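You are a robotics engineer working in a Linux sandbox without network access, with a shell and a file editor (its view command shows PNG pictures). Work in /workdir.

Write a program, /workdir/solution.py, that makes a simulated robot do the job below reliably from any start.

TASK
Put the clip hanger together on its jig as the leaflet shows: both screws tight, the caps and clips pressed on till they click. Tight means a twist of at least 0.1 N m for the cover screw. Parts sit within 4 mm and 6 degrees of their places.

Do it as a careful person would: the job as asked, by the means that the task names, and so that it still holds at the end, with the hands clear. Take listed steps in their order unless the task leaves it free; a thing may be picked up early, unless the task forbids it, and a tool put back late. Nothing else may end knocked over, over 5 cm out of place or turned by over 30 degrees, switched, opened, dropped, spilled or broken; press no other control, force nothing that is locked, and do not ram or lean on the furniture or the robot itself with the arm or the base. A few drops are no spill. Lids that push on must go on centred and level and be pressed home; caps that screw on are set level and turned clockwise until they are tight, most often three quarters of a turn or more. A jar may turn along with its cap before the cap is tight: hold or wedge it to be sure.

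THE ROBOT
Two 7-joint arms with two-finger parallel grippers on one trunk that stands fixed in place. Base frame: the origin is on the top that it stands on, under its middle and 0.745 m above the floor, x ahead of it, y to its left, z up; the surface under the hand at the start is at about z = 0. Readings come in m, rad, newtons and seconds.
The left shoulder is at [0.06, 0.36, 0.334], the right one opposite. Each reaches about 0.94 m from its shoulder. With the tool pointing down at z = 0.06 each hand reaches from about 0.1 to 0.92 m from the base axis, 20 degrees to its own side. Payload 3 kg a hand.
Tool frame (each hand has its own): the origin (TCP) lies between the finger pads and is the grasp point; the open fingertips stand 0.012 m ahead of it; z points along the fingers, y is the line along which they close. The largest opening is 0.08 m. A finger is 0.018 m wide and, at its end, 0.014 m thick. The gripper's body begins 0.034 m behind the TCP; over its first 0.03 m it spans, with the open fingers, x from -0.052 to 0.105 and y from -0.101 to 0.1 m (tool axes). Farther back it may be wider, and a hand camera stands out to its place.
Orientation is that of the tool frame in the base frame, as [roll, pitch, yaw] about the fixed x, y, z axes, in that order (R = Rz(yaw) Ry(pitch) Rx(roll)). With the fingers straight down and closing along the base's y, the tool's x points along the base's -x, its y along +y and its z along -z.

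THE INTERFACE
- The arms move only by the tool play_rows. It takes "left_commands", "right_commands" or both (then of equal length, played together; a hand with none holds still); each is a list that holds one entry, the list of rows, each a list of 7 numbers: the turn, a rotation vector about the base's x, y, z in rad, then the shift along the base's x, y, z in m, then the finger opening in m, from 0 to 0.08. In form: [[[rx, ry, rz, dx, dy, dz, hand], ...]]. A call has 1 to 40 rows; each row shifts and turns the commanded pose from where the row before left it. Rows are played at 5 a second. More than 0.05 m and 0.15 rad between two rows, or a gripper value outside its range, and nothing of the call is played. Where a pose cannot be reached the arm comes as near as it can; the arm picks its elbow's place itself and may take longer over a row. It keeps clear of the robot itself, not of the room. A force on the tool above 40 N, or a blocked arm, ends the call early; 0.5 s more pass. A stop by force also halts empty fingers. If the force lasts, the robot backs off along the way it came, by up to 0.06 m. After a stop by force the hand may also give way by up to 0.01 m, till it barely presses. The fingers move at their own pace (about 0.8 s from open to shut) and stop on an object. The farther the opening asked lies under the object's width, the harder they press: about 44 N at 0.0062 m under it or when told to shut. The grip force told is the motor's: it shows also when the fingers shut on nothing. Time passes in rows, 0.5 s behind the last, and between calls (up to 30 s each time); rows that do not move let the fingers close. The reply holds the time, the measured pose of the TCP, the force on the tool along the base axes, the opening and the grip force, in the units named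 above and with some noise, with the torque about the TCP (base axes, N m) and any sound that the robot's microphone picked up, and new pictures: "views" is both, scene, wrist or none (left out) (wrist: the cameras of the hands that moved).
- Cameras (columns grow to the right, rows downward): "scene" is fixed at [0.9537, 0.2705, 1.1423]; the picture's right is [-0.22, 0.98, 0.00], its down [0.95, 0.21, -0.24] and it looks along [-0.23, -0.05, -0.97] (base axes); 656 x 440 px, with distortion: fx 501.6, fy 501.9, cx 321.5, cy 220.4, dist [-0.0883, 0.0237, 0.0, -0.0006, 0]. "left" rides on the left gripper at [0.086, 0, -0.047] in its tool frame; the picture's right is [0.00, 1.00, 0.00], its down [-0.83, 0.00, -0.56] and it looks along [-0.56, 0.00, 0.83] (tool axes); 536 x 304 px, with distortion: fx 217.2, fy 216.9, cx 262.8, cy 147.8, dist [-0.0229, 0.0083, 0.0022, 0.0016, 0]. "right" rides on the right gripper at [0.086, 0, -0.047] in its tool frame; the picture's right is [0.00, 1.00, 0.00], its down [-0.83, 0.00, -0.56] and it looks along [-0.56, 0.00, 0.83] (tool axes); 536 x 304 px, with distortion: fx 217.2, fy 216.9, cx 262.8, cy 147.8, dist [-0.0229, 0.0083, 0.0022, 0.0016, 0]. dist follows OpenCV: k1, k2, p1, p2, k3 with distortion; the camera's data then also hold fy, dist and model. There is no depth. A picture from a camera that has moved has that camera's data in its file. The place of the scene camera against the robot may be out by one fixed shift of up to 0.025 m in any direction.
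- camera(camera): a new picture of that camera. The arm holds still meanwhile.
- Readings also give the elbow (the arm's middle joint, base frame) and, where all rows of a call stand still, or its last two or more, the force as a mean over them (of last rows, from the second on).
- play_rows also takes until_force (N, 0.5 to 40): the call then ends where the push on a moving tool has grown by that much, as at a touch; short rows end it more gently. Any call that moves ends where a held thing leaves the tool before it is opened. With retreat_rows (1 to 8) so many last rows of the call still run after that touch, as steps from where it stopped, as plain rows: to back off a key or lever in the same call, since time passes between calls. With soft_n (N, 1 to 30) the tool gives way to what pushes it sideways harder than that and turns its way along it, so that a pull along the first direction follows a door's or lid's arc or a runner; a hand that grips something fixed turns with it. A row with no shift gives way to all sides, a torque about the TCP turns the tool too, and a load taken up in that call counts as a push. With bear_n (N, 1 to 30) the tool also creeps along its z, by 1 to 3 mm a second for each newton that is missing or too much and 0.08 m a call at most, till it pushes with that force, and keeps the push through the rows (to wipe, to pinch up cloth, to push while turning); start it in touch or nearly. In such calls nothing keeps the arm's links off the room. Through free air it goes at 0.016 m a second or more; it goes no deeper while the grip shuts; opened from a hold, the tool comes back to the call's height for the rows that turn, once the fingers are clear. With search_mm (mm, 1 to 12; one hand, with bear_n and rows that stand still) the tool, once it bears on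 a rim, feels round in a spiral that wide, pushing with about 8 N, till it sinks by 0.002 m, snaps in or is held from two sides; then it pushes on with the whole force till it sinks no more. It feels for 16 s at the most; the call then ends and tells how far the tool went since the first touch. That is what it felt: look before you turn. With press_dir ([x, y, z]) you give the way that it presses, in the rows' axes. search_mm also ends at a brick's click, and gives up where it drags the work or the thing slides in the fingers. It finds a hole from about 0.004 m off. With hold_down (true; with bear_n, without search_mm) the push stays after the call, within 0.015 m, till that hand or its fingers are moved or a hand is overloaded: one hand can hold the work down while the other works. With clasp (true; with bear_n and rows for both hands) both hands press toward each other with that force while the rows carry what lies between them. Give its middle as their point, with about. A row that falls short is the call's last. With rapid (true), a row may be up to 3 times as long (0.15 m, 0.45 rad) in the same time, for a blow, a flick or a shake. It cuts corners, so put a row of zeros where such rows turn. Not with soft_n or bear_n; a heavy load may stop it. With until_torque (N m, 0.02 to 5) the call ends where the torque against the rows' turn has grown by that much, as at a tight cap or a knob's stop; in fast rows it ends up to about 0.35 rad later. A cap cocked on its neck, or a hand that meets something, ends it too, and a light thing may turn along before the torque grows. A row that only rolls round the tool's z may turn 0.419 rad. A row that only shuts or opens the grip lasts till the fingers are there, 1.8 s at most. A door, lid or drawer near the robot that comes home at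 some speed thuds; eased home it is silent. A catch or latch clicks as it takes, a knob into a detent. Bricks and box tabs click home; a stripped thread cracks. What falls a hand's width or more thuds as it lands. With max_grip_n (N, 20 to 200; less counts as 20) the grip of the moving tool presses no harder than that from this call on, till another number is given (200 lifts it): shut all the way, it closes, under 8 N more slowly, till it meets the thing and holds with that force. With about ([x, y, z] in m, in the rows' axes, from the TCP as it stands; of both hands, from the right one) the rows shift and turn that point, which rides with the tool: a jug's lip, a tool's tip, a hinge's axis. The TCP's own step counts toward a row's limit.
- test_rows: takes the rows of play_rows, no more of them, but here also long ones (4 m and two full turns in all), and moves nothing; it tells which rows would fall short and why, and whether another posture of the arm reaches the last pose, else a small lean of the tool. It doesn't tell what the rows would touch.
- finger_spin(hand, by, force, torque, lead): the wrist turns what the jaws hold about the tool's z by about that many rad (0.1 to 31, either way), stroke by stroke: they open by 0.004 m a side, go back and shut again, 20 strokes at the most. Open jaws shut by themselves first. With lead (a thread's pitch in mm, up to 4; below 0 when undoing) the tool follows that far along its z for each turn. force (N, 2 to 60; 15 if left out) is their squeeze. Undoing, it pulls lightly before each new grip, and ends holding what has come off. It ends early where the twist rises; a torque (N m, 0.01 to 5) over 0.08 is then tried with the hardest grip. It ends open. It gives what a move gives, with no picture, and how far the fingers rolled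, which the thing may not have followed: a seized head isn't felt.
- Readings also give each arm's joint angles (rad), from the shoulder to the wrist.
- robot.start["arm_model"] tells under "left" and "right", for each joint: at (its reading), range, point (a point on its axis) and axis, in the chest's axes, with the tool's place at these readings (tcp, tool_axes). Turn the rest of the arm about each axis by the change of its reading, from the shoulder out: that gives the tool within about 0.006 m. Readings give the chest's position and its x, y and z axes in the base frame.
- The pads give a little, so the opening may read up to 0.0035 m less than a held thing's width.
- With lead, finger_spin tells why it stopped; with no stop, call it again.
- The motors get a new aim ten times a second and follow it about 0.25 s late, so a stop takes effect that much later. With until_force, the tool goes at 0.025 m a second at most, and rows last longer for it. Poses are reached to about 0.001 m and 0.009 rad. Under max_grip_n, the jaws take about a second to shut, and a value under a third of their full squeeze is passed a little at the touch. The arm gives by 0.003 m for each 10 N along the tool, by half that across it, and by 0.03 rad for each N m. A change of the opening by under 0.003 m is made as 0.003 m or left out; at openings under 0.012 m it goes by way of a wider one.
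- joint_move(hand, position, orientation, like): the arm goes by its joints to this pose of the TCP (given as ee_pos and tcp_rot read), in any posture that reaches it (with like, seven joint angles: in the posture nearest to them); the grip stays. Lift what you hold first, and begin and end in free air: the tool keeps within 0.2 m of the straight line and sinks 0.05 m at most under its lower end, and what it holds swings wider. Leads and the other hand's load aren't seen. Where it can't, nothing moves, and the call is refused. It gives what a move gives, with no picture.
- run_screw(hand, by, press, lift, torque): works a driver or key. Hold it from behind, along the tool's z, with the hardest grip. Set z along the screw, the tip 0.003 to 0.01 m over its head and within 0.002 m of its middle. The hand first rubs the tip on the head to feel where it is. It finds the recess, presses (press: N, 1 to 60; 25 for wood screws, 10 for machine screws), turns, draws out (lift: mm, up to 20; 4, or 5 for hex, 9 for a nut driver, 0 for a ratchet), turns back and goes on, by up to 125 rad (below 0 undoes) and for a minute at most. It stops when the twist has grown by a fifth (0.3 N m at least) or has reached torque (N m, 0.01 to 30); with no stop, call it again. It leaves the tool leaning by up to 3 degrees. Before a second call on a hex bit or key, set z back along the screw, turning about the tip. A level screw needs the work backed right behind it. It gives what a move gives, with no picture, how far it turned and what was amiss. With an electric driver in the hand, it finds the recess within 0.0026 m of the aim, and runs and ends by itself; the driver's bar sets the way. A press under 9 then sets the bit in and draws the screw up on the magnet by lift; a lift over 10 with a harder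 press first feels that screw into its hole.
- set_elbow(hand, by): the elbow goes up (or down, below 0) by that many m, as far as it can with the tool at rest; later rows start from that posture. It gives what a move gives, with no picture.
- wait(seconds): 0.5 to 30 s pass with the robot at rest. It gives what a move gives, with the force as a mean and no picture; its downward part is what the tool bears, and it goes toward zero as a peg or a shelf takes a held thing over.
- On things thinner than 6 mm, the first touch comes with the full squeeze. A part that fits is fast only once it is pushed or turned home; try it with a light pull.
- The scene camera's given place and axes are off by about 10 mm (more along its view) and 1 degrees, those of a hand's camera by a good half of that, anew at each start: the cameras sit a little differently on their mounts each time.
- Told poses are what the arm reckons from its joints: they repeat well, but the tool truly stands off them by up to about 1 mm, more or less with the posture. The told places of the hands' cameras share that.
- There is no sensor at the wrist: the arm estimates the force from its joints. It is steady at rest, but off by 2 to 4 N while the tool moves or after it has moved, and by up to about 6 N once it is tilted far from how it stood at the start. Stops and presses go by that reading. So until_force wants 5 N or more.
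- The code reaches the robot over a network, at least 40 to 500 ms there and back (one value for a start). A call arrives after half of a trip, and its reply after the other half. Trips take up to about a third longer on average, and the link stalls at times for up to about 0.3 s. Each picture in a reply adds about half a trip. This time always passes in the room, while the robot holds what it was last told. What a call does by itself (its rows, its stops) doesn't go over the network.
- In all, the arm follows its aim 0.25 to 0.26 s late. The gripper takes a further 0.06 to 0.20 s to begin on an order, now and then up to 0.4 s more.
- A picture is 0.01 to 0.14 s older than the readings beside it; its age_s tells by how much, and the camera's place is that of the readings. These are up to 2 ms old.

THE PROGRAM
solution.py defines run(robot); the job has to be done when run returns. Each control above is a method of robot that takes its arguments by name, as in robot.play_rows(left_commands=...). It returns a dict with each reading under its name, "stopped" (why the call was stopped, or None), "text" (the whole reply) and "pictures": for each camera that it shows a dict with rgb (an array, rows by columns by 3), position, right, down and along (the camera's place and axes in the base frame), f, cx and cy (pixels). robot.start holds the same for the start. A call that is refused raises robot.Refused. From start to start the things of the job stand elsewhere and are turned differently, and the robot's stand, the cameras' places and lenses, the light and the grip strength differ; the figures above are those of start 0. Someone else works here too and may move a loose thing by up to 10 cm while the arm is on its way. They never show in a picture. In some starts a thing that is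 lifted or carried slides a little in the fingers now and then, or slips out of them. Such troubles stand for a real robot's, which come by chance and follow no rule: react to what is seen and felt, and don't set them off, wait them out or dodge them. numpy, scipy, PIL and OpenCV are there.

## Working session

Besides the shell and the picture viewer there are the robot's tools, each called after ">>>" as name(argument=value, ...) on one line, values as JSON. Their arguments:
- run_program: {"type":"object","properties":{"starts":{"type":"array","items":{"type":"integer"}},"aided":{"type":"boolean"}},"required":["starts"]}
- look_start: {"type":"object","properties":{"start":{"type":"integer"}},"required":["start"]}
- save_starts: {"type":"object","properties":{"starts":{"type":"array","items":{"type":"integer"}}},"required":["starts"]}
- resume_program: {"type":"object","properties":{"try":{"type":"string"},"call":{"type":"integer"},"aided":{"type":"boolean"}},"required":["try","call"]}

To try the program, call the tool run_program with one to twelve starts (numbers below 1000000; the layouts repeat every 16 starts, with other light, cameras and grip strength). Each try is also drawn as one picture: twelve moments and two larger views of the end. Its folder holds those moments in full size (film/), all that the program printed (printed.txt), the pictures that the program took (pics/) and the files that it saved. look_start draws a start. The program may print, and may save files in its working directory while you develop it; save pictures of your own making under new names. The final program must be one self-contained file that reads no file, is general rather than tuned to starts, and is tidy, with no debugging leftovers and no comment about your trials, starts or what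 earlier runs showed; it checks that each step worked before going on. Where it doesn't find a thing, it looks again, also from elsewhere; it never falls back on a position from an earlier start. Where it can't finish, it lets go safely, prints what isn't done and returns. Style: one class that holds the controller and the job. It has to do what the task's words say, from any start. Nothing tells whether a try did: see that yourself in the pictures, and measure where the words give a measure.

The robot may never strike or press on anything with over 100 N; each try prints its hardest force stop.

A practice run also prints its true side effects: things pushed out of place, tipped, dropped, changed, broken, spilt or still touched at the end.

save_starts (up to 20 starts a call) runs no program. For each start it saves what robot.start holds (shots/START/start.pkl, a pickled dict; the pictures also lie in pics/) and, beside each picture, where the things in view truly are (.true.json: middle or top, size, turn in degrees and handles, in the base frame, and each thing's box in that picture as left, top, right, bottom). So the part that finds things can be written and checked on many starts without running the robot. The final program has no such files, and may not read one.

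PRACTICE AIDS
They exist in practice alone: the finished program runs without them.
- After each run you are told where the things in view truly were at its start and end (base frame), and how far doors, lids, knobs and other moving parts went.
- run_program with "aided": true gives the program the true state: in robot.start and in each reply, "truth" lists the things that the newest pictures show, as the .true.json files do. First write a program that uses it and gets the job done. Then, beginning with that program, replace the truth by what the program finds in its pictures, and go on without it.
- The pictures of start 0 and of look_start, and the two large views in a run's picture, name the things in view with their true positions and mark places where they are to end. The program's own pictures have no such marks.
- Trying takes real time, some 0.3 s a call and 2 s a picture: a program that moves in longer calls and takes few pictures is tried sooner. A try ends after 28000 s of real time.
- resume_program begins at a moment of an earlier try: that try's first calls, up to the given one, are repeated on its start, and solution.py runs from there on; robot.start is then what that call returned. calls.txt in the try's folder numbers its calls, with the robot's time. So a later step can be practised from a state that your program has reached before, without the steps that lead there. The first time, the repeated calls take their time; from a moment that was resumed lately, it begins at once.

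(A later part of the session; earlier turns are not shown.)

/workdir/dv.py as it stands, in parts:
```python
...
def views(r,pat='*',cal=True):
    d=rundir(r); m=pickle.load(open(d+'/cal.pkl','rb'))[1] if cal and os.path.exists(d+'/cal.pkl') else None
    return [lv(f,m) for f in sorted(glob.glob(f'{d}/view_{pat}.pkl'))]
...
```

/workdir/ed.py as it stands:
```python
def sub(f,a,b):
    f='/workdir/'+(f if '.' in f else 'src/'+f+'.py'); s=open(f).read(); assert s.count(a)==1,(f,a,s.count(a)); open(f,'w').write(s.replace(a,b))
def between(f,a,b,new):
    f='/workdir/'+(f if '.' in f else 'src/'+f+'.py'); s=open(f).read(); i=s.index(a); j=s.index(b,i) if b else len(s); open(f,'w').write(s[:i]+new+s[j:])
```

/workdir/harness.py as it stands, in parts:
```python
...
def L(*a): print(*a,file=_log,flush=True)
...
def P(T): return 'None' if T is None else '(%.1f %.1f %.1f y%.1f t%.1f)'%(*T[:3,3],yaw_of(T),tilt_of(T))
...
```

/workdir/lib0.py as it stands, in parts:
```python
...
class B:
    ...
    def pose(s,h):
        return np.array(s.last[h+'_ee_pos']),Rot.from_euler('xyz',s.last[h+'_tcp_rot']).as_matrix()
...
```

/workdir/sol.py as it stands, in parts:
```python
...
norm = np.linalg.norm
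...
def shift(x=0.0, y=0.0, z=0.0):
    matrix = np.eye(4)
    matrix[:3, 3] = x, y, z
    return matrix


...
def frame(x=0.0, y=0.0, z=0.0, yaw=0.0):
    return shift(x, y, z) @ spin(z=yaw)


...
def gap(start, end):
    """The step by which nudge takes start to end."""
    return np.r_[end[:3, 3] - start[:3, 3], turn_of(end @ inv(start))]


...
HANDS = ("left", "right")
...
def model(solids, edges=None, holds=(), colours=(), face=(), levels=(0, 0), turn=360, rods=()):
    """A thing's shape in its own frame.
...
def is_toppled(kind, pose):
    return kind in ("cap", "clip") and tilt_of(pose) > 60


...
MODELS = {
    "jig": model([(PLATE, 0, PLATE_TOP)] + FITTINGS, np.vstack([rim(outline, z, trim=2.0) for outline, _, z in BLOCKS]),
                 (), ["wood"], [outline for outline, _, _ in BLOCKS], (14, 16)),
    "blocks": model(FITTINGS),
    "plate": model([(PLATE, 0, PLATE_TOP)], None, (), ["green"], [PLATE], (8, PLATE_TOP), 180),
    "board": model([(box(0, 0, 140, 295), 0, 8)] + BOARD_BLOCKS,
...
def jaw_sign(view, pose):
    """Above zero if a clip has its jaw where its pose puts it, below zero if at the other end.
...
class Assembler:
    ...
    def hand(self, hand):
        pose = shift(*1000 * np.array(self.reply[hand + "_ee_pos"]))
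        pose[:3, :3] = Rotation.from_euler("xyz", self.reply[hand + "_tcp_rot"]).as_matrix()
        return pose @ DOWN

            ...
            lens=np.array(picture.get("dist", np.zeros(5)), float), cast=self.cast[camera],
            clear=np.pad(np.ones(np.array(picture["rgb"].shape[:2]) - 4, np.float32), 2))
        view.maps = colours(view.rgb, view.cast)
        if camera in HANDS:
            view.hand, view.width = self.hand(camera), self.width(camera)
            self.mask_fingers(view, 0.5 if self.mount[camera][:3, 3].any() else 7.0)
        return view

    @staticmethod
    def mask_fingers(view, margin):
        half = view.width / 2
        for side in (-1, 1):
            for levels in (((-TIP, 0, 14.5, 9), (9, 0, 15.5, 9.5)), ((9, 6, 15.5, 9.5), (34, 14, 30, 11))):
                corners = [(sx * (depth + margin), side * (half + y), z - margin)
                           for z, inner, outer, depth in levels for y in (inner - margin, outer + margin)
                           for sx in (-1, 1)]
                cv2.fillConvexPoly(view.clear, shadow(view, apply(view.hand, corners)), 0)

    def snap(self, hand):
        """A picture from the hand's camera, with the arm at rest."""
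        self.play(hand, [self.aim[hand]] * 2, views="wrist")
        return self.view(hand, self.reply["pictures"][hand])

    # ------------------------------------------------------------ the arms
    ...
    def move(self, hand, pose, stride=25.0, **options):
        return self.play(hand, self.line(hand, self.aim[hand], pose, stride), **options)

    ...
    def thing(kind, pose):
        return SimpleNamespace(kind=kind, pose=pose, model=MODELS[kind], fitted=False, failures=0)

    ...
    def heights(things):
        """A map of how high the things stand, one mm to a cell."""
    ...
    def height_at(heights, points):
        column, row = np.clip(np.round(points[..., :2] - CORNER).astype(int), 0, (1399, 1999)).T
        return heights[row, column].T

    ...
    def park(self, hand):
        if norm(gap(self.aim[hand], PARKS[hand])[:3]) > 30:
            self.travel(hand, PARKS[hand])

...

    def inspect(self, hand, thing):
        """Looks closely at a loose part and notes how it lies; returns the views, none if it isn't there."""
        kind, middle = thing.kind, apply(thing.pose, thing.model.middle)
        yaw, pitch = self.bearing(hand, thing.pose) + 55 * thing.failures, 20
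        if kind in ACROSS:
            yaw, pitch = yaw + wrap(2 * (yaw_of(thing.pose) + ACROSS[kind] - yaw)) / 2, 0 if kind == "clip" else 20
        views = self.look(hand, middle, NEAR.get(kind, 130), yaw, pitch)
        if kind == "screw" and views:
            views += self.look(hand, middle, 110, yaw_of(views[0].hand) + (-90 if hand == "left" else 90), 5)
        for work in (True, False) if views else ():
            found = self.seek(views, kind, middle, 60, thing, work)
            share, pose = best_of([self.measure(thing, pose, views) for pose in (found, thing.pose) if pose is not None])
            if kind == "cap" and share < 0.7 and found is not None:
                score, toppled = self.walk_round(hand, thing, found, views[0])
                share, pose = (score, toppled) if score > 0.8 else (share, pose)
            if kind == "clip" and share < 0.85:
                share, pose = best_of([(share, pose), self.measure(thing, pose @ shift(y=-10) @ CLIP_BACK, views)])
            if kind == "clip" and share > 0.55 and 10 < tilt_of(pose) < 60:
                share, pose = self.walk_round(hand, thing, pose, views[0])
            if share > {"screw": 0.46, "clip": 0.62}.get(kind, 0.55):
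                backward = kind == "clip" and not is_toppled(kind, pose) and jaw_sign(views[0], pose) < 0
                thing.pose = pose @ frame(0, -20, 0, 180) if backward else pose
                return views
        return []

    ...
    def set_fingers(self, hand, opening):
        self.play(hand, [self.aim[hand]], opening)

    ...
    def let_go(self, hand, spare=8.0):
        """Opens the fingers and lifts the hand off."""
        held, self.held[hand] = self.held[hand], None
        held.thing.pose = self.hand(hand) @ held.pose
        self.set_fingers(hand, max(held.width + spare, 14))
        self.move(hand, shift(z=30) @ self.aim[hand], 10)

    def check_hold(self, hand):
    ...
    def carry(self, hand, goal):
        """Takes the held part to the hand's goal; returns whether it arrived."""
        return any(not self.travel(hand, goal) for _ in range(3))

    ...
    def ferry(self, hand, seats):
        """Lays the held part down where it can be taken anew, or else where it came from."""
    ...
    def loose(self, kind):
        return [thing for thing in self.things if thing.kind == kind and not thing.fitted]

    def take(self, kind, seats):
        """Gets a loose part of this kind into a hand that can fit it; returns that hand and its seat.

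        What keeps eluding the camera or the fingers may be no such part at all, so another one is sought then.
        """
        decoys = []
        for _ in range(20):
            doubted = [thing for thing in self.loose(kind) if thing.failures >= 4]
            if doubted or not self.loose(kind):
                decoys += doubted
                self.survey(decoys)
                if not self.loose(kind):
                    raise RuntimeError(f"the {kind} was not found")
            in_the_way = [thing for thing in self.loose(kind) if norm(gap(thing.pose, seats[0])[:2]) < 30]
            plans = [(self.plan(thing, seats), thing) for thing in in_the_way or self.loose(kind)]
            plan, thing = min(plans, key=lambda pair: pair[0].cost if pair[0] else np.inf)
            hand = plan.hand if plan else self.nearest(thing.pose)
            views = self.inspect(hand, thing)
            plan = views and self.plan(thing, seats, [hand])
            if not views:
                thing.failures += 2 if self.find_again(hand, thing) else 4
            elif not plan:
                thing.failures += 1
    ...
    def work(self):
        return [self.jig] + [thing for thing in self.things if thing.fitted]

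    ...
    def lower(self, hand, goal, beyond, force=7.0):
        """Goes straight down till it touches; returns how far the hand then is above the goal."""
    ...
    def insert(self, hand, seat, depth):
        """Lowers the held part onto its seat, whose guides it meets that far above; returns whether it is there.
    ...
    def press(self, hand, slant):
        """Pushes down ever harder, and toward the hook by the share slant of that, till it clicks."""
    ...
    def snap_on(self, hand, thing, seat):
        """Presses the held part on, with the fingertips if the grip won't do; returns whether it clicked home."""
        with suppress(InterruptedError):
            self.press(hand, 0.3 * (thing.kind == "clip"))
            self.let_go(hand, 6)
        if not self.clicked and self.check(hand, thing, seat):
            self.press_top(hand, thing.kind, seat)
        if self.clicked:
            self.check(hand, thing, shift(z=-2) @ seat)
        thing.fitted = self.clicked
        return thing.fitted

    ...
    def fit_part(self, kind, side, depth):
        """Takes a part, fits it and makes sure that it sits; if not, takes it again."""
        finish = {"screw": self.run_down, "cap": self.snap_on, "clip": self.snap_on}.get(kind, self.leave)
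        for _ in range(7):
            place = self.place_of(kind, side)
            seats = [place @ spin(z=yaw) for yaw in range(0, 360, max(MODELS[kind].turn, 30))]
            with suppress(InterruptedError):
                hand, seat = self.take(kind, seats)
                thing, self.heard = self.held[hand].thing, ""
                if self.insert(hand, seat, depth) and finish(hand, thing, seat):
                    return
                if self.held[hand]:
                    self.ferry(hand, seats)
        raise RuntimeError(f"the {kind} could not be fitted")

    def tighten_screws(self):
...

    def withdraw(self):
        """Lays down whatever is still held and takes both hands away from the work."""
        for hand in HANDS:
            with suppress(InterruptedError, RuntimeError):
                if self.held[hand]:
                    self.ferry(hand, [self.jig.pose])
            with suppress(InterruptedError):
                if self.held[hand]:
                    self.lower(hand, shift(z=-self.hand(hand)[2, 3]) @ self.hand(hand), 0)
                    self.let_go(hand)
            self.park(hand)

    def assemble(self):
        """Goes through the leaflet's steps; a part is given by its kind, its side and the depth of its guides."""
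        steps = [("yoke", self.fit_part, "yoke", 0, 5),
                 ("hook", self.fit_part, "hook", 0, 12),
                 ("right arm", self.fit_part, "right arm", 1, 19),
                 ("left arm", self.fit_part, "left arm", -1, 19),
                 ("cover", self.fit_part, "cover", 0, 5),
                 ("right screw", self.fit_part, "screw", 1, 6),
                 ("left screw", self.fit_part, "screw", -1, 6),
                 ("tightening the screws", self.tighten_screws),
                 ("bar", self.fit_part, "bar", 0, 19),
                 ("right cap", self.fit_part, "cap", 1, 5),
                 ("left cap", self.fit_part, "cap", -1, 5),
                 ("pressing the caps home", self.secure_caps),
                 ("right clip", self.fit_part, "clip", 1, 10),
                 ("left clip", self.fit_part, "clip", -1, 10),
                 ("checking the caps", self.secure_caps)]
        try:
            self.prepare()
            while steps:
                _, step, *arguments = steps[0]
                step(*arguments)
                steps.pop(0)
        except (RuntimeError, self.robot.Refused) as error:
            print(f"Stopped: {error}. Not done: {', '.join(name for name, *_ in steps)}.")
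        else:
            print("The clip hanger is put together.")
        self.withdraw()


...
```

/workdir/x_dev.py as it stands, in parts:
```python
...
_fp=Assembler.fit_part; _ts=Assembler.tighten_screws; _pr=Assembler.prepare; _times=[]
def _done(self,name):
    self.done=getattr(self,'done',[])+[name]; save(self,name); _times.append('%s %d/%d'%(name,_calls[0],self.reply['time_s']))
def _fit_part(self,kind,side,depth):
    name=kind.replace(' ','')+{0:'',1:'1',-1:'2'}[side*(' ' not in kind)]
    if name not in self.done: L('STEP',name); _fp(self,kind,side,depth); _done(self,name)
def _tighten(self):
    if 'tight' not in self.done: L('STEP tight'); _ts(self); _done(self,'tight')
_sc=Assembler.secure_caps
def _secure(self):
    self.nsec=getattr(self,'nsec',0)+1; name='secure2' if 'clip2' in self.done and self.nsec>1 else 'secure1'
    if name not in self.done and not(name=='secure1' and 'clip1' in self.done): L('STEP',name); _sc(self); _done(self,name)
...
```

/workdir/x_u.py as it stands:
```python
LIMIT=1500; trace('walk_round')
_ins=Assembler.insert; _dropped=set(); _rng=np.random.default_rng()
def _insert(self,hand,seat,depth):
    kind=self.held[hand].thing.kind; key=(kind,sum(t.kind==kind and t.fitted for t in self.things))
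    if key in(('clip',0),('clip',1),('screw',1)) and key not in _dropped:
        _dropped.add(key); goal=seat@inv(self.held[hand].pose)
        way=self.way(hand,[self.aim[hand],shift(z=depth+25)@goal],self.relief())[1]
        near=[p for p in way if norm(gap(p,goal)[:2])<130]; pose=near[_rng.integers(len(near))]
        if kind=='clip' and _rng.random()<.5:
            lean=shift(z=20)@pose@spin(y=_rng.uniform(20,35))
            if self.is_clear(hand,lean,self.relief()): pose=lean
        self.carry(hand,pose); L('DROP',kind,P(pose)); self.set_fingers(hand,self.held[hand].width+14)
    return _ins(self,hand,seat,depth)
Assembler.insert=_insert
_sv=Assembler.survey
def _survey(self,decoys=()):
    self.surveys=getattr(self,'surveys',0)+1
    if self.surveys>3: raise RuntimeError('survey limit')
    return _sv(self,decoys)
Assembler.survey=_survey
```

```bash
cd /workdir && cat > e1.py <<'E'
from ed import *
sub('h_pick','''            in_the_way = [thing for thing in self.loose(kind) if norm(gap(thing.pose, seats[0])[:2]) < 30]
''','''            in_the_way = [thing for thing in self.loose(kind) if self.height_at(self.heights([self.jig]), thing.pose[:3, 3])]
''')
sub('h_pick','''        What keeps eluding the camera or the fingers may be no such part at all, so another one is sought then.
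''','''        One that lies on the jig goes first. What keeps eluding the camera or the fingers may be no such part
        at all, so another one is sought then.
''')
sub('h_pick','''                backward = kind == "clip" and not is_toppled(kind, pose) and jaw_sign(views[0], pose) < 0
                thing.pose = pose @ frame(0, -20, 0, 180) if backward else pose
''','''                backward = kind == "clip" and self.is_backward(thing, pose, views[0])
                thing.pose = pose @ frame(0, -20, 0, 180) if backward else pose
''')
sub('h_pick','''    def inspect(self, hand, thing):''','''    @staticmethod
    def is_backward(clip, pose, view):
        """Whether the clip has its jaw at the other end; on the bar, where that can't be seen, it lies as noted."""
        if is_toppled("clip", pose):
            return False
        return (pose[:3, 1] @ clip.pose[:3, 1] if pose[2, 3] > 28 else jaw_sign(view, pose)) < 0

    def inspect(self, hand, thing):''')
sub('h_pick','''        """Opens the fingers and lifts the hand off."""
        held, self.held[hand] = self.held[hand], None
        held.thing.pose = self.hand(hand) @ held.pose
        self.set_fingers(hand, max(held.width + spare, 14))
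        self.move(hand, shift(z=30) @ self.aim[hand], 10)
''','''        """Opens the fingers, if they hold a part, and lifts the hand off."""
        held, self.held[hand] = self.held[hand], None
        if held:
            held.thing.pose = self.hand(hand) @ held.pose
            self.set_fingers(hand, max(held.width + spare, 14))
            self.move(hand, shift(z=30) @ self.aim[hand], 10)
''')
sub('i_fit','''            self.press(hand, 0.3 * (thing.kind == "clip"))
            self.let_go(hand, 6)
''','''            if self.held[hand]:
                self.press(hand, 0.3 * (thing.kind == "clip"))
            self.let_go(hand, 6)
''')
sub('j_job','''        """Takes a part, fits it and makes sure that it sits; if not, takes it again."""
''','''        """Takes a part, fits it and makes sure that it sits; if not, takes it again.

        A small part that slips out right over its seat may have dropped into place, so it is tried there first.
        """
''')
sub('j_job','''                if self.insert(hand, seat, depth) and finish(hand, thing, seat):
                    return
''','''                try:
                    there = self.insert(hand, seat, depth)
                except InterruptedError:
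                    there = thing.model.size < 100 and norm(gap(thing.pose, seat)[:2]) < 8
                if there and finish(hand, thing, seat):
                    return
''')
between('j_job','    def withdraw(self):','    def assemble(self):','''    def withdraw(self, hand):
        """Lays down whatever the hand still holds and takes it away from the work."""
        with suppress(InterruptedError, RuntimeError):
            if self.held[hand]:
                self.ferry(hand, [self.jig.pose])
        with suppress(InterruptedError):
            if self.held[hand]:
                self.lower(hand, shift(z=-self.hand(hand)[2, 3]) @ self.hand(hand), 0)
                self.let_go(hand)
        self.park(hand)

''')
sub('j_job','''        except (RuntimeError, self.robot.Refused) as error:''','''        except Exception as error:''')
sub('j_job','''        self.withdraw()
''','''        for hand in HANDS:
            with suppress(self.robot.Refused):
                self.withdraw(hand)
''')
E
python3 e1.py && python3 build.py && python3 - <<'E'
exec(open('/workdir/sol.py').read())
print({k:round(m.size) for k,m in MODELS.items()})
E
grep -n "withdraw" harness.py x_*.py | head; cat build.py
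```

```text
{'jig': 439, 'blocks': 411, 'plate': 438, 'board': 327, 'leaflet': 550, 'screwdriver': 172, 'base': 765, 'yoke': 117, 'hook': 131, 'right arm': 201, 'left arm': 201, 'cover': 115, 'screw': 22, 'bar': 357, 'cap': 27, 'clip': 67}
x_t.py:34:    a.withdraw()
import sys,glob,pickle,zlib,base64
src=''.join(open(f).read() for f in sorted(glob.glob('/workdir/src/*.py')))
open('/workdir/sol.py','w').write(src)
args=sys.argv[1:]; state='None'
if '-r' in args:
    i=args.index('-r'); a,b=args[i+1].split('_'); d=glob.glob(f'/workdir/runs/{int(a):03d}_start{b}')[0]; raw=open(f'{d}/state_{args[i+2]}.pkl','rb').read()
    print('resume',d.split('/')[-1],'call',pickle.loads(raw)[0]); state=repr(base64.b64encode(zlib.compress(raw)).decode()); args=args[:i]
if args:
    src+='\n\n_STATE='+state+'\n'+open('/workdir/harness.py').read()+'\n\n'+''.join(open(f).read()+'\n' for f in args)
open('/workdir/solution.py','w').write(src)
compile(src,'solution.py','exec')
```

```bash
cd /workdir && cat > e1.py <<'E'
from ed import *
sub('x_dev.py','''    if name not in self.done: L('STEP',name); _fp(self,kind,side,depth); _done(self,name)
''','''    if name not in self.done:
        L('STEP',name)
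        try: _fp(self,kind,side,depth)
        except Exception: L(_tb.format_exc()); raise
        _done(self,name)
''')
sub('x_u.py','''(('clip',0),('clip',1),('screw',1))''','''(('clip',0),('clip',1),('screw',1),('cap',1))''')
sub('x_u.py','''        if kind=='clip' and _rng.random()<.5:''','''        if _rng.random()<(.6 if kind=='cap' else .35):
            pose=shift(*_rng.normal(0,1,2),depth+_rng.uniform(4,15))@goal; self.carry(hand,shift(z=depth+25)@goal); self.move(hand,pose)
            L('DROP seat',kind,P(pose)); self.set_fingers(hand,self.held[hand].width+14)
        if kind=='clip' and _rng.random()<.3:''')
E
python3 e1.py && python3 build.py x_dev.py x_u.py
```

```text
(no output)
```

>>> run_program(starts=[364,365,366,367,368,369,370,371,372,373,374,377], aided=true)

```text
start 364: the program ran to its end; ended at 3470 s after 1460 calls; force stops 0; side effects: none; picture: runs/079_start364/film.png
truly, at the start (base frame, m): pinned yoke middle [0.74, -0.165, 0.02], turned 180.0 degrees; brass hook middle [0.603, -0.331, 0.005], turned -121.0 degrees; left hanger arm middle [0.682, -0.075, 0.017], turned 161.0 degrees; right hanger arm middle [0.618, 0.432, 0.017], turned 179.0 degrees; yoke cover middle [0.585, -0.165, 0.021], turned -180.0 degrees; cranked trouser bar middle [0.635, 0.535, 0.008], turned 179.0 degrees; cover screw middle [0.817, -0.092, 0.004], turned 2.0 degrees; cover screw middle [0.641, -0.203, 0.012], turned -4.0 degrees; domed cap middle [0.471, 0.225, 0.008], turned -8.0 degrees; trouser clip middle [0.807, 0.67, 0.007], turned 56.0 degrees; domed cap middle [0.489, 0.367, 0.008], turned -178.0 degrees; trouser clip middle [0.82, 0.304, 0.007], turned 126.0 degrees; stubby screwdriver middle [0.627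, 0.619, 0.052], turned -116.0 degrees; leaflet middle [0.319, 0.205, 0.133], turned 87.0 degrees; screwdriver stand middle [0.629, 0.621, 0.019], turned 68.0 degrees; fittings board middle [0.667, -0.205, 0.009], turned 90.0 degrees
truly, at the end (base frame, m): brass hook middle [0.621, 0.17, 0.023], turned 90.0 degrees; left hanger arm middle [0.694, 0.073, 0.033], turned 90.0 degrees; right hanger arm middle [0.694, 0.266, 0.033], turned 90.0 degrees; yoke cover middle [0.665, 0.169, 0.032], turned 90.0 degrees; cranked trouser bar middle [0.737, 0.169, 0.038], turned 90.0 degrees; domed cap middle [0.726, 0.004, 0.05], turned 157.0 degrees; trouser clip middle [0.658, 0.072, 0.036], turned -121.0 degrees; domed cap middle [0.725, 0.336, 0.05], turned 155.0 degrees; trouser clip middle [0.763, 0.254, 0.039], turned 89.0 degrees; stubby screwdriver middle [0.627, 0.619, 0.052], turned -116.0 degrees; screwdriver stand middle [0.629, 0.621, 0.019], turned 68.0 degrees
Stopped: the clip was not found. Not done: left clip, checking the caps.
['clip1 1185/2786'] 1460 calls 3860s real

start 365: the program ran to its end; ended at 2772 s after 1255 calls; force stops 0; side effects: none; picture: runs/079_start365/film.png
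truly, at the start (base frame, m): pinned yoke middle [0.834, -0.1, 0.012], turned -81.0 degrees; brass hook middle [0.679, -0.353, 0.005], turned 138.0 degrees; left hanger arm middle [0.628, -0.083, 0.017], turned 139.0 degrees; right hanger arm middle [0.818, 0.314, 0.017], turned 92.0 degrees; yoke cover middle [0.585, -0.165, 0.021], turned -180.0 degrees; cranked trouser bar middle [0.531, 0.521, 0.008], turned 176.0 degrees; cover screw middle [0.858, -0.227, 0.004], turned 48.0 degrees; cover screw middle [0.823, 0.146, 0.004], turned 113.0 degrees; domed cap middle [0.467, 0.07, 0.008], turned -127.0 degrees; trouser clip middle [0.763, 0.575, 0.007], turned 49.0 degrees; domed cap middle [0.45, 0.162, 0.008], turned -21.0 degrees; trouser clip middle [0.672, 0.672, 0.007], turned 24.0 degrees; fittings board middle [0.667, -0.205, 0.009], turned 90.0 degrees; leaflet middle [0.305, 0.227, 0.133], turned 93.0 degrees; stubby screwdriver middle [0.566, 0.637, 0.052], turned -89.0 degrees; screwdriver stand middle [0.566, 0.64, 0.019], turned 95.0 degrees
truly, at the end (base frame, m): brass hook middle [0.62, 0.169, 0.023], turned 91.0 degrees; left hanger arm middle [0.694, 0.073, 0.033], turned 90.0 degrees; right hanger arm middle [0.693, 0.266, 0.033], turned 90.0 degrees; yoke cover middle [0.665, 0.17, 0.032], turned 90.0 degrees; cranked trouser bar middle [0.737, 0.169, 0.038], turned 90.0 degrees; domed cap middle [0.726, 0.004, 0.05], turned 175.0 degrees; trouser clip middle [0.762, 0.255, 0.039], turned 90.0 degrees; domed cap middle [0.725, 0.336, 0.05], turned 158.0 degrees; trouser clip middle [0.767, 0.081, 0.031], turned 90.0 degrees; stubby screwdriver middle [0.566, 0.637, 0.052], turned -89.0 degrees; screwdriver stand middle [0.566, 0.64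, 0.019], turned 95.0 degrees
Stopped: the clip was not found. Not done: left clip, checking the caps.
['clip1 991/2172'] 1255 calls 3316s real

start 366: the program ran to its end; ended at 2179 s after 1047 calls; force stops 1, the hardest at 40 N; side effects: none; picture: runs/079_start366/film.png
truly, at the start (base frame, m): pinned yoke middle [0.488, -0.074, 0.012], turned -53.0 degrees; brass hook middle [0.543, -0.318, 0.011], turned 77.0 degrees; left hanger arm middle [0.681, -0.075, 0.017], turned 158.0 degrees; right hanger arm middle [0.749, 0.389, 0.017], turned 7.0 degrees; yoke cover middle [0.517, -0.21, 0.021], turned -174.0 degrees; cranked trouser bar middle [0.623, 0.517, 0.008], turned 178.0 degrees; cover screw middle [0.843, -0.164, 0.004], turned -53.0 degrees; cover screw middle [0.803, 0.089, 0.004], turned -24.0 degrees; domed cap middle [0.485, 0.134, 0.008], turned -78.0 degrees; trouser clip middle [0.508, 0.407, 0.007], turned -151.0 degrees; domed cap middle [0.746, 0.576, 0.008], turned -50.0 degrees; trouser clip middle [0.625, 0.649, 0.007], turned 55.0 degrees; stubby screwdriver middle [0.435, 0.601, 0.052], turned -104.0 degrees; leaflet middle [0.311, 0.253, 0.133], turned 84.0 degrees; screwdriver stand middle [0.436, 0.603, 0.019], turned 80.0 degrees; fittings board middle [0.604, -0.24, 0.009], turned 96.0 degrees
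truly, at the end (base frame, m): pinned yoke middle [0.665, 0.17, 0.024], turned 90.0 degrees; brass hook middle [0.62, 0.171, 0.023], turned 90.0 degrees; left hanger arm middle [0.694, 0.074, 0.033], turned 90.0 degrees; right hanger arm middle [0.694, 0.266, 0.033], turned 90.0 degrees; yoke cover middle [0.665, 0.17, 0.032], turned 90.0 degrees; cranked trouser bar middle [0.738, 0.17, 0.038], turned 90.0 degrees; cover screw middle [0.665, 0.146, 0.031], turned -110.0 degrees; cover screw middle [0.665, 0.194, 0.031], turned 42.0 degrees; domed cap middle [0.726, 0.336, 0.05], turned -109.0 degrees; trouser clip middle [0.763, 0.085, 0.039], turned 90.0 degrees; domed cap middle [0.725, 0.004, 0.05], turned -141.0 degrees; trouser clip middle [0.763, 0.255, 0.039], turned 90.0 degrees; stubby screwdriver middle [0.435, 0.601, 0.052], turned -104.0 degrees; screwdriver stand middle [0.436, 0.603, 0.019], turned 80.0 degrees; fittings board middle [0.604, -0.24, 0.009], turned 96.0 degrees
The clip hanger is put together.
['secure2 1045/2170'] 1047 calls 2665s real

start 367: the program ran to its end; ended at 2328 s after 1073 calls; force stops 1, the hardest at 40 N; side effects: none; picture: runs/079_start367/film.png
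truly, at the start (base frame, m): pinned yoke middle [0.532, -0.346, 0.012], turned 161.0 degrees; brass hook middle [0.775, -0.348, 0.005], turned -114.0 degrees; left hanger arm middle [0.809, -0.021, 0.017], turned 53.0 degrees; right hanger arm middle [0.804, 0.324, 0.017], turned -41.0 degrees; yoke cover middle [0.585, -0.165, 0.021], turned -180.0 degrees; cranked trouser bar middle [0.65, 0.52, 0.008], turned 180.0 degrees; cover screw middle [0.522, -0.089, 0.004], turned -59.0 degrees; cover screw middle [0.535, -0.05, 0.004], turned 121.0 degrees; domed cap middle [0.495, -0.017, 0.008], turned -160.0 degrees; trouser clip middle [0.764, 0.623, 0.007], turned 45.0 degrees; domed cap middle [0.831, 0.444, 0.008], turned -32.0 degrees; trouser clip middle [0.511, 0.335, 0.007], turned -178.0 degrees; fittings board middle [0.667, -0.205, 0.009], turned 90.0 degrees; leaflet middle [0.313, 0.072, 0.133], turned 87.0 degrees; stubby screwdriver middle [0.581, 0.66, 0.052], turned -122.0 degrees; screwdriver stand middle [0.583, 0.662, 0.019], turned 62.0 degrees
truly, at the end (base frame, m): pinned yoke middle [0.665, 0.17, 0.024], turned 90.0 degrees; brass hook middle [0.621, 0.17, 0.023], turned 90.0 degrees; left hanger arm middle [0.694, 0.073, 0.033], turned 90.0 degrees; right hanger arm middle [0.694, 0.266, 0.033], turned 90.0 degrees; yoke cover middle [0.665, 0.17, 0.032], turned 90.0 degrees; cranked trouser bar middle [0.738, 0.17, 0.038], turned 90.0 degrees; cover screw middle [0.665, 0.146, 0.031], turned 24.0 degrees; cover screw middle [0.665, 0.194, 0.031], turned 72.0 degrees; domed cap middle [0.725, 0.336, 0.05], turned 168.0 degrees; trouser clip middle [0.764, 0.255, 0.039], turned 90.0 degrees; domed cap middle [0.726, 0.004, 0.05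], turned -67.0 degrees; trouser clip middle [0.764, 0.085, 0.039], turned 90.0 degrees; stubby screwdriver middle [0.582, 0.66, 0.052], turned -123.0 degrees; screwdriver stand middle [0.583, 0.662, 0.019], turned 62.0 degrees
The clip hanger is put together.
['secure2 1071/2319'] 1073 calls 2732s real

start 368: the program ran to its end; ended at 2325 s after 1126 calls; force stops 0; side effects: none; picture: runs/079_start368/film.png
truly, at the start (base frame, m): pinned yoke middle [0.85, -0.16, 0.012], turned 89.0 degrees; brass hook middle [0.473, -0.292, 0.005], turned 87.0 degrees; left hanger arm middle [0.822, 0.209, 0.017], turned 59.0 degrees; right hanger arm middle [0.734, 0.422, 0.017], turned 21.0 degrees; yoke cover middle [0.585, -0.165, 0.021], turned 180.0 degrees; cranked trouser bar middle [0.671, 0.536, 0.008], turned 180.0 degrees; cover screw middle [0.725, -0.074, 0.004], turned -48.0 degrees; cover screw middle [0.707, -0.266, 0.012], turned 18.0 degrees; domed cap middle [0.462, -0.112, 0.008], turned -164.0 degrees; trouser clip middle [0.631, 0.637, 0.007], turned 163.0 degrees; domed cap middle [0.505, 0.187, 0.008], turned -133.0 degrees; trouser clip middle [0.475, 0.336, 0.007], turned -39.0 degrees; stubby screwdriver middle [0.501, 0.636, 0.052], turned -77.0 degrees; fittings board middle [0.667, -0.205, 0.009], turned 90.0 degrees; screwdriver stand middle [0.5, 0.638, 0.019], turned 106.0 degrees; leaflet middle [0.307, 0.21, 0.133], turned 95.0 degrees
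truly, at the end (base frame, m): pinned yoke middle [0.665, 0.17, 0.024], turned 90.0 degrees; brass hook middle [0.62, 0.17, 0.023], turned 90.0 degrees; left hanger arm middle [0.694, 0.073, 0.033], turned 90.0 degrees; right hanger arm middle [0.694, 0.266, 0.033], turned 90.0 degrees; yoke cover middle [0.665, 0.17, 0.033], turned 90.0 degrees; cranked trouser bar middle [0.738, 0.169, 0.038], turned 90.0 degrees; cover screw middle [0.665, 0.146, 0.032], turned 72.0 degrees; cover screw middle [0.665, 0.194, 0.031], turned 15.0 degrees; domed cap middle [0.725, 0.004, 0.05], turned 174.0 degrees; trouser clip middle [0.763, 0.084, 0.039], turned 90.0 degrees; domed cap middle [0.726, 0.336, 0.05], turned -135.0 degrees; trouser clip middle [0.764, 0.254, 0.039], turned 90.0 degrees; stubby screwdriver middle [0.501, 0.636, 0.052], turned -78.0 degrees; screwdriver stand middle [0.5, 0.638, 0.019], turned 106.0 degrees
The clip hanger is put together.
['secure2 1124/2316'] 1126 calls 2845s real

start 369: the program ran to its end; ended at 2353 s after 1096 calls; force stops 0; side effects: none; picture: runs/079_start369/film.png
truly, at the start (base frame, m): pinned yoke middle [0.848, -0.22, 0.012], turned 90.0 degrees; brass hook middle [0.602, -0.273, 0.011], turned -152.0 degrees; left hanger arm middle [0.672, -0.077, 0.017], turned 157.0 degrees; right hanger arm middle [0.71, 0.419, 0.017], turned 24.0 degrees; yoke cover middle [0.576, -0.158, 0.021], turned -177.0 degrees; cranked trouser bar middle [0.655, 0.533, 0.008], turned 179.0 degrees; cover screw middle [0.803, -0.189, 0.012], turned -21.0 degrees; cover screw middle [0.774, -0.292, 0.004], turned -16.0 degrees; domed cap middle [0.493, 0.114, 0.008], turned -21.0 degrees; trouser clip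 middle [0.783, 0.666, 0.007], turned -168.0 degrees; domed cap middle [0.707, 0.608, 0.008], turned -143.0 degrees; trouser clip middle [0.484, 0.391, 0.007], turned -167.0 degrees; fittings board middle [0.661, -0.194, 0.009], turned 93.0 degrees; leaflet middle [0.291, 0.108, 0.133], turned 89.0 degrees; stubby screwdriver middle [0.548, 0.625, 0.052], turned -105.0 degrees
truly, at the end (base frame, m): pinned yoke middle [0.665, 0.17, 0.024], turned 90.0 degrees; brass hook middle [0.62, 0.17, 0.023], turned 89.0 degrees; left hanger arm middle [0.693, 0.073, 0.033], turned 90.0 degrees; right hanger arm middle [0.694, 0.266, 0.033], turned 90.0 degrees; yoke cover middle [0.665, 0.17, 0.033], turned 90.0 degrees; cranked trouser bar middle [0.737, 0.169, 0.038], turned 90.0 degrees; cover screw middle [0.665, 0.146, 0.032], turned -72.0 degrees; cover screw middle [0.665, 0.194, 0.031], turned 48.0 degrees; domed cap middle [0.726, 0.336, 0.05], turned -21.0 degrees; trouser clip middle [0.763, 0.084, 0.039], turned 90.0 degrees; domed cap middle [0.725, 0.004, 0.05], turned -171.0 degrees; trouser clip middle [0.763, 0.254, 0.039], turned 89.0 degrees; stubby screwdriver middle [0.548, 0.625, 0.052], turned -106.0 degrees; screwdriver stand middle [0.549, 0.628, 0.019], turned 78.0 degrees
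The clip hanger is put together.
['secure2 1094/2346'] 1096 calls 2789s real

start 370: the program ran to its end; ended at 2731 s after 1191 calls; force stops 4, the hardest at 40 N; side effects: none; picture: runs/079_start370/film.png
truly, at the start (base frame, m): pinned yoke middle [0.74, -0.165, 0.02], turned 180.0 degrees; brass hook middle [0.784, -0.252, 0.017], turned 97.0 degrees; left hanger arm middle [0.736, -0.052, 0.017], turned -18.0 degrees; right hanger arm middle [0.711, 0.421, 0.017], turned -7.0 degrees; yoke cover middle [0.585, -0.165, 0.021], turned 180.0 degrees; cranked trouser bar middle [0.602, 0.532, 0.008], turned 177.0 degrees; cover screw middle [0.821, -0.154, 0.004], turned 8.0 degrees; domed cap middle [0.516, -0.006, 0.008], turned -47.0 degrees; trouser clip middle [0.761, 0.612, 0.007], turned 175.0 degrees; domed cap middle [0.702, 0.601, 0.008], turned -30.0 degrees; trouser clip middle [0.697, 0.68, 0.007], turned 177.0 degrees; fittings board middle [0.667, -0.205, 0.009], turned 90.0 degrees; stubby screwdriver middle [0.563, 0.639, 0.052], turned -93.0 degrees; leaflet middle [0.326, 0.165, 0.133], turned 94.0 degrees; screwdriver stand middle [0.563, 0.641, 0.019], turned 91.0 degrees
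truly, at the end (base frame, m): pinned yoke middle [0.665, 0.17, 0.024], turned -90.0 degrees; brass hook middle [0.62, 0.17, 0.023], turned 90.0 degrees; left hanger arm middle [0.694, 0.073, 0.033], turned 90.0 degrees; right hanger arm middle [0.694, 0.266, 0.033], turned 90.0 degrees; yoke cover middle [0.665, 0.17, 0.033], turned 90.0 degrees; cranked trouser bar middle [0.738, 0.169, 0.038], turned 90.0 degrees; cover screw middle [0.665, 0.194, 0.032], turned 41.0 degrees; cover screw middle [0.665, 0.146, 0.032], turned -114.0 degrees; domed cap middle [0.726, 0.336, 0.05], turned 159.0 degrees; trouser clip middle [0.763, 0.254, 0.039], turned 90.0 degrees; domed cap middle [0.726, 0.004, 0.05], turned -140.0 degrees; trouser clip middle [0.763, 0.084, 0.039], turned 90.0 degrees; stubby screwdriver middle [0.563, 0.639, 0.052], turned -93.0 degrees; screwdriver stand middle [0.563, 0.641, 0.019], turned 91.0 degrees
The clip hanger is put together.
['secure2 1189/2724'] 1191 calls 3112s real

start 371: the program ran to its end; ended at 2025 s after 921 calls; force stops 0; side effects: none; picture: runs/079_start371/film.png
truly, at the start (base frame, m): pinned yoke middle [0.712, -0.198, 0.02], turned 167.0 degrees; brass hook middle [0.576, -0.331, 0.009], turned 143.0 degrees; left hanger arm middle [0.676, -0.074, 0.017], turned 157.0 degrees; right hanger arm middle [0.83, 0.252, 0.017], turned -73.0 degrees; yoke cover middle [0.561, -0.164, 0.021], turned 167.0 degrees; cranked trouser bar middle [0.8, 0.561, 0.008], turned 95.0 degrees; cover screw middle [0.827, -0.008, 0.004], turned -30.0 degrees; cover screw middle [0.771, -0.353, 0.004], turned 156.0 degrees; domed cap middle [0.828, -0.087, 0.008], turned -28.0 degrees; trouser clip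 middle [0.565, 0.453, 0.007], turned -178.0 degrees; domed cap middle [0.524, 0.508, 0.008], turned -52.0 degrees; trouser clip middle [0.591, 0.6, 0.007], turned 4.0 degrees; stubby screwdriver middle [0.417, 0.589, 0.052], turned -105.0 degrees; fittings board middle [0.632, -0.221, 0.009], turned 77.0 degrees; screwdriver stand middle [0.418, 0.591, 0.019], turned 79.0 degrees; leaflet middle [0.368, 0.149, 0.133], turned 106.0 degrees
truly, at the end (base frame, m): brass hook middle [0.62, 0.17, 0.023], turned 90.0 degrees; left hanger arm middle [0.694, 0.073, 0.033], turned 90.0 degrees; right hanger arm middle [0.694, 0.266, 0.033], turned 90.0 degrees; yoke cover middle [0.665, 0.17, 0.033], turned 90.0 degrees; cranked trouser bar middle [0.739, 0.169, 0.038], turned 90.0 degrees; domed cap middle [0.757, 0.066, 0.02], turned 160.0 degrees; trouser clip middle [0.565, 0.453, 0.007], turned -178.0 degrees; domed cap middle [0.726, 0.335, 0.05], turned -53.0 degrees; trouser clip middle [0.591, 0.6, 0.007], turned 4.0 degrees; stubby screwdriver middle [0.417, 0.589, 0.052], turned -105.0 degrees; screwdriver stand middle [0.418, 0.591, 0.019], turned 79.0 degrees
Stopped: the cap was not found. Not done: left cap, pressing the caps home, right clip, left clip, checking the caps.
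['cap1 688/1564'] 921 calls 2344s real

start 372: the program ran to its end; ended at 2602 s after 1150 calls; force stops 0; side effects: none; picture: runs/079_start372/film.png
truly, at the start (base frame, m): pinned yoke middle [0.788, -0.081, 0.012], turned 18.0 degrees; brass hook middle [0.603, -0.342, 0.005], turned -151.0 degrees; left hanger arm middle [0.824, 0.09, 0.017], turned -94.0 degrees; right hanger arm middle [0.723, 0.435, 0.017], turned 14.0 degrees; yoke cover middle [0.585, -0.165, 0.021], turned 180.0 degrees; cranked trouser bar middle [0.65, 0.519, 0.008], turned 180.0 degrees; cover screw middle [0.582, -0.06, 0.004], turned -54.0 degrees; cover screw middle [0.684, -0.16, 0.012], turned -58.0 degrees; domed cap middle [0.687, -0.065, 0.008], turned -89.0 degrees; trouser clip middle [0.359, 0.377, 0.007], turned -28.0 degrees; domed cap middle [0.596, 0.418, 0.008], turned 148.0 degrees; trouser clip middle [0.719, 0.703, 0.007], turned 59.0 degrees; stubby screwdriver middle [0.667, 0.6, 0.052], turned -65.0 degrees; fittings board middle [0.667, -0.205, 0.009], turned 90.0 degrees; screwdriver stand middle [0.667, 0.603, 0.019], turned 119.0 degrees; leaflet middle [0.308, 0.056, 0.133], turned 88.0 degrees
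truly, at the end (base frame, m): pinned yoke middle [0.665, 0.17, 0.024], turned 90.0 degrees; brass hook middle [0.62, 0.169, 0.023], turned 90.0 degrees; left hanger arm middle [0.694, 0.073, 0.033], turned 90.0 degrees; right hanger arm middle [0.694, 0.266, 0.033], turned 90.0 degrees; yoke cover middle [0.665, 0.17, 0.033], turned 90.0 degrees; cranked trouser bar middle [0.738, 0.169, 0.038], turned 90.0 degrees; cover screw middle [0.665, 0.194, 0.032], turned 32.0 degrees; cover screw middle [0.665, 0.146, 0.032], turned 76.0 degrees; domed cap middle [0.726, 0.004, 0.05], turned -83.0 degrees; trouser clip middle [0.764, 0.254, 0.039], turned 89.0 degrees; domed cap middle [0.726, 0.336, 0.05], turned 149.0 degrees; trouser clip middle [0.764, 0.084, 0.039], turned 90.0 degrees; stubby screwdriver middle [0.668, 0.6, 0.052], turned -65.0 degrees; screwdriver stand middle [0.667, 0.603, 0.019], turned 119.0 degrees
The clip hanger is put together.
['secure2 1148/2595'] 1150 calls 2978s real

start 373: the program ran to its end; ended at 1664 s after 750 calls; force stops 0; side effects: none; picture: runs/079_start373/film.png
truly, at the start (base frame, m): pinned yoke middle [0.703, -0.14, 0.02], turned -178.0 degrees; brass hook middle [0.744, -0.346, 0.005], turned 142.0 degrees; left hanger arm middle [0.797, 0.039, 0.017], turned 70.0 degrees; right hanger arm middle [0.735, 0.406, 0.017], turned 14.0 degrees; yoke cover middle [0.548, -0.145, 0.021], turned -178.0 degrees; cranked trouser bar middle [0.65, 0.52, 0.008], turned 180.0 degrees; cover screw middle [0.835, -0.176, 0.004], turned -62.0 degrees; cover screw middle [0.744, -0.258, 0.004], turned -106.0 degrees; domed cap middle [0.414, -0.038, 0.008], turned -111.0 degrees; trouser clip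 middle [0.748, 0.63, 0.007], turned -72.0 degrees; domed cap middle [0.467, 0.296, 0.008], turned -38.0 degrees; trouser clip middle [0.59, 0.629, 0.007], turned -63.0 degrees; stubby screwdriver middle [0.451, 0.591, 0.052], turned -85.0 degrees; fittings board middle [0.632, -0.183, 0.009], turned 92.0 degrees; leaflet middle [0.31, 0.223, 0.133], turned 90.0 degrees; screwdriver stand middle [0.452, 0.593, 0.019], turned 98.0 degrees
truly, at the end (base frame, m): brass hook middle [0.62, 0.17, 0.023], turned 91.0 degrees; left hanger arm middle [0.693, 0.074, 0.033], turned 90.0 degrees; right hanger arm middle [0.694, 0.267, 0.033], turned 89.0 degrees; yoke cover middle [0.665, 0.17, 0.033], turned 90.0 degrees; cranked trouser bar middle [0.65, 0.525, 0.008], turned -178.0 degrees; domed cap middle [0.414, -0.038, 0.008], turned -111.0 degrees; trouser clip middle [0.748, 0.63, 0.007], turned -72.0 degrees; domed cap middle [0.467, 0.296, 0.008], turned -38.0 degrees; trouser clip middle [0.59, 0.629, 0.007], turned -63.0 degrees; stubby screwdriver middle [0.451, 0.591, 0.052], turned -85.0 degrees; screwdriver stand middle [0.452, 0.593, 0.019], turned 98.0 degrees
Stopped: survey limit. Not done: left screw, tightening the screws, bar, right cap, left cap, pressing the caps home, right clip, left clip, checking the caps.
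['screw1 424/978'] 750 calls 1882s real

start 374: the program ran to its end; ended at 2350 s after 1158 calls; force stops 0; side effects: none; picture: runs/079_start374/film.png
truly, at the start (base frame, m): pinned yoke middle [0.67, -0.174, 0.02], turned 177.0 degrees; brass hook middle [0.415, -0.261, 0.01], turned 121.0 degrees; left hanger arm middle [0.73, -0.077, 0.017], turned 177.0 degrees; right hanger arm middle [0.697, 0.425, 0.017], turned 18.0 degrees; yoke cover middle [0.516, -0.165, 0.021], turned 177.0 degrees; cranked trouser bar middle [0.559, 0.531, 0.008], turned -179.0 degrees; cover screw middle [0.672, -0.365, 0.004], turned -49.0 degrees; cover screw middle [0.747, -0.219, 0.008], turned 15.0 degrees; domed cap middle [0.519, 0.094, 0.008], turned -150.0 degrees; trouser clip middle [0.698, 0.673, 0.007], turned -139.0 degrees; domed cap middle [0.555, 0.403, 0.008], turned 79.0 degrees; trouser clip middle [0.706, 0.592, 0.007], turned 80.0 degrees; stubby screwdriver middle [0.498, 0.632, 0.052], turned -96.0 degrees; leaflet middle [0.389, 0.185, 0.133], turned 90.0 degrees; screwdriver stand middle [0.498, 0.634, 0.019], turned 88.0 degrees; fittings board middle [0.596, -0.21, 0.009], turned 87.0 degrees
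truly, at the end (base frame, m): brass hook middle [0.62, 0.17, 0.023], turned 90.0 degrees; left hanger arm middle [0.694, 0.073, 0.033], turned 90.0 degrees; right hanger arm middle [0.694, 0.266, 0.033], turned 90.0 degrees; yoke cover middle [0.665, 0.169, 0.032], turned -90.0 degrees; cranked trouser bar middle [0.738, 0.169, 0.038], turned 90.0 degrees; domed cap middle [0.726, 0.004, 0.05], turned 94.0 degrees; trouser clip middle [0.763, 0.254, 0.039], turned 90.0 degrees; domed cap middle [0.726, 0.335, 0.05], turned 21.0 degrees; trouser clip middle [0.724, 0.129, 0.033], turned 74.0 degrees; stubby screwdriver middle [0.498, 0.632, 0.052], turned -96.0 degrees; screwdriver stand middle [0.498, 0.634, 0.019], turned 88.0 degrees; fittings board middle [0.595, -0.21, 0.009], turned 86.0 degrees
Stopped: survey limit. Not done: left clip, checking the caps.
['clip1 990/1959'] 1158 calls 2933s real

start 377: the program ran to its end; ended at 2165 s after 1066 calls; force stops 0; side effects: none; picture: runs/079_start377/film.png
truly, at the start (base frame, m): pinned yoke middle [0.461, -0.384, 0.02], turned 164.0 degrees; brass hook middle [0.294, -0.452, 0.01], turned -35.0 degrees; left hanger arm middle [0.437, -0.232, 0.017], turned 153.0 degrees; right hanger arm middle [0.475, 0.269, 0.017], turned 11.0 degrees; yoke cover middle [0.312, -0.34, 0.021], turned 164.0 degrees; cranked trouser bar middle [0.413, 0.386, 0.008], turned 179.0 degrees; cover screw middle [0.567, -0.337, 0.004], turned -158.0 degrees; domed cap middle [0.54, 0.103, 0.008], turned 58.0 degrees; trouser clip middle [0.47, 0.557, 0.007], turned 165.0 degrees; domed cap middle [0.279, 0.542, 0.008], turned 73.0 degrees; trouser clip middle [0.167, 0.211, 0.007], turned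 -133.0 degrees; fittings board middle [0.38, -0.402, 0.009], turned 74.0 degrees; leaflet middle [0.194, -0.058, 0.133], turned 90.0 degrees
truly, at the end (base frame, m): brass hook middle [0.37, 0.02, 0.023], turned 90.0 degrees; left hanger arm middle [0.444, -0.077, 0.033], turned 90.0 degrees; right hanger arm middle [0.444, 0.116, 0.033], turned 90.0 degrees; yoke cover middle [0.415, 0.02, 0.032], turned -90.0 degrees; cranked trouser bar middle [0.487, 0.02, 0.038], turned 90.0 degrees; domed cap middle [0.475, 0.186, 0.05], turned 30.0 degrees; trouser clip middle [0.513, 0.105, 0.039], turned 89.0 degrees; domed cap middle [0.475, -0.146, 0.05], turned 28.0 degrees; trouser clip middle [0.513, -0.065, 0.039], turned 90.0 degrees; fittings board middle [0.38, -0.401, 0.009], turned 74.0 degrees; stubby screwdriver middle [0.209, 0.469, 0.052], turned -61.0 degrees; screwdriver stand middle [0.208, 0.471, 0.019], turned 123.0 degrees
The clip hanger is put together.
['secure2 1063/2158'] 1066 calls 2595s real
```

```bash
cd /workdir; for s in 364 365 366 367 368 369 370 371 372 373 374 377; do W=3000 python3 an.py 79 $s | sed 's/|yoke.*|s2/|s2/; s/|tight.*|cap22/|cap22/' | cut -c1-420; grep DROP runs/079_start$s/log.txt | cut -d' ' -f2-6 | tr '\n' ';'; echo; done
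```

```text
364 1460 |s2@428 f |cap22@720 f nocheck@763 nosnap_on@763 unseen@765 again f f v3 snap2. ~-3 |secur1@863 |clip11@919 SLIP@933 f f f nocheck@1011 nosnap_on@1011 f f f f v6 ~4 v4 ~4 v4 ~4 noinsert@1140 f v4 ~3 snap15. |clip22@1185 f nocheck@1219 nosnap_on@1219 f f f SLIP@1291 unseen@1295 again survey
seat screw (659.6 150.7 70.4;cap (725.2 2.9 90.6 y-30.0;seat clip (762.3 255.1 65.7;clip (761.7 82.3 103.0 y-89.9;
365 1255 |s2@395 f LEANT@459 BLOCKED@459 f f |cap22@701 f nocheck@741 nosnap_on@741 nopick@758 f f snap17. |secur1@862 |clip11@919 nocheck@944 nosnap_on@944 nopick@955 snap13. |clip22@991 f f f f nocheck@1091 nosnap_on@1091 unseen@1096 again survey
screw (664.9 71.9 59.6 y-96.4;cap (725.9 3.2 90.4 y-30.0;seat clip (761.3 253.9 71.9;seat clip (761.4 84.6 72.6;
366 1047 |s2@383 f norun_down@461 |cap22@644 nocheck@660 nosnap_on@660 snap30. |secur1@699 |clip11@753 unseen@780 again snap14. |clip22@824 f f f f snap25. |secur2@990
seat screw (661.5 152.1 65.4;seat cap (724.5 2.8 70.9;clip (754.9 261.5 82.7 y82.0;clip (734.3 123.1 78.1 y90.1;
367 1073 |s2@440 f norun_down@503 f v5 ~1 |cap22@696 snap15. |secur1@728 |clip11@782 nocheck@809 nosnap_on@809 unseen@814 again snap19. |clip22@856 f f f f f f snap19. |secur2@1017
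seat screw (659.1 152.7 60.2;seat cap (728.5 3.4 73.1;clip (754.3 258.6 82.5 y82.7;clip (726.7 135.7 74.0 y51.5;
368 1126 |s2@374 f |cap22@593 nocheck@615 nosnap_on@615 unseen@621 again f f v2 ~-3 snap22. |secur1@730 snap23. |clip11@832 f nocheck@870 nosnap_on@870 v2 snap16. |clip22@924 f f v9 ~1 snap25. |secur2@1031 snap18. snap25.
seat screw (662.8 151.7 63.0;seat cap (727.1 4.0 76.4;clip (762.3 254.6 103.9 y-90.2;clip (735.6 178.5 73.1 y-77.9;
369 1096 |s2@424 f norun_down@505 f |cap22@714 snap22. |secur1@759 |clip11@815 f f snap27. |clip22@923 f f f v2 snap16. |secur2@1045
seat screw (661.8 151.4 65.0;seat cap (725.1 2.4 72.4;clip (678.5 294.9 65.2 y12.0;clip (764.4 154.8 98.2 y58.6;
370 1191 |s2@474 f SLIP@519 f SLIP@564 |cap22@795 nocheck@814 nosnap_on@814 v5 ~-1 snap20. |secur1@847 |clip11@899 unseen@924 again f LEANT@963 f f f snap26. |clip22@1058 f snap26. |secur2@1134
seat cap (724.2 3.7 79.4;clip (761.8 294.8 82.7 y58.8;clip (744.3 207.0 69.3 y-66.2;
371 921 |s2@460 f v6 ~1 |cap22@688 f nocheck@724 nosnap_on@724 unseen@730 again unseen@757 again survey
screw (648.6 134.3 81.3 y-63.2;seat cap (725.6 6.4 71.8;
372 1150 |s2@448 f |cap22@672 snap14. |secur1@708 |clip11@765 f f v8 ~1 snap20. |clip22@850 f f f f SLIP@974 f f f snap26. |secur2@1093
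seat screw (662.3 152.1 68.2;cap (726.9 3.8 90.2 y30.0;clip (758.8 302.0 102.0 y-93.3;clip (765.1 152.5 74.8 y58.9;
373 750 |s2@424 f survey unseen@619 again unseen@630 again survey unseen@726 again unseen@743 again
screw (657.1 145.7 81.3 y-55.5;
374 1158 |s2@420 SLIP@440 f norun_down@509 f v2 |cap22@714 f f snap19. |secur1@807 |clip11@861 SLIP@891 f f SLIP@945 snap26. |clip22@990 f unseen@1031 again survey unseen@1086 again survey unseen@1141 again
seat screw (663.5 152.3 68.4;cap (706.9 14.6 90.3 y-22.5;clip (758.0 278.5 84.1 y89.3;clip (744.1 128.4 79.2 y93.0;
377 1066 |s2@403 |cap22@599 f nocheck@640 nosnap_on@640 f f v5 ~-0 snap15. |secur1@738 |clip11@786 SLIP@794 unseen@798 again SLIP@814 v3 ~1 snap19. |clip22@854 MEET@869 f nocheck@911 nosnap_on@911 f f f snap13. |secur2@1016
seat screw (414.8 -10.1 63.7;seat cap (472.9 -145.7 72.6;seat clip (511.1 -63.9 66.0;
```

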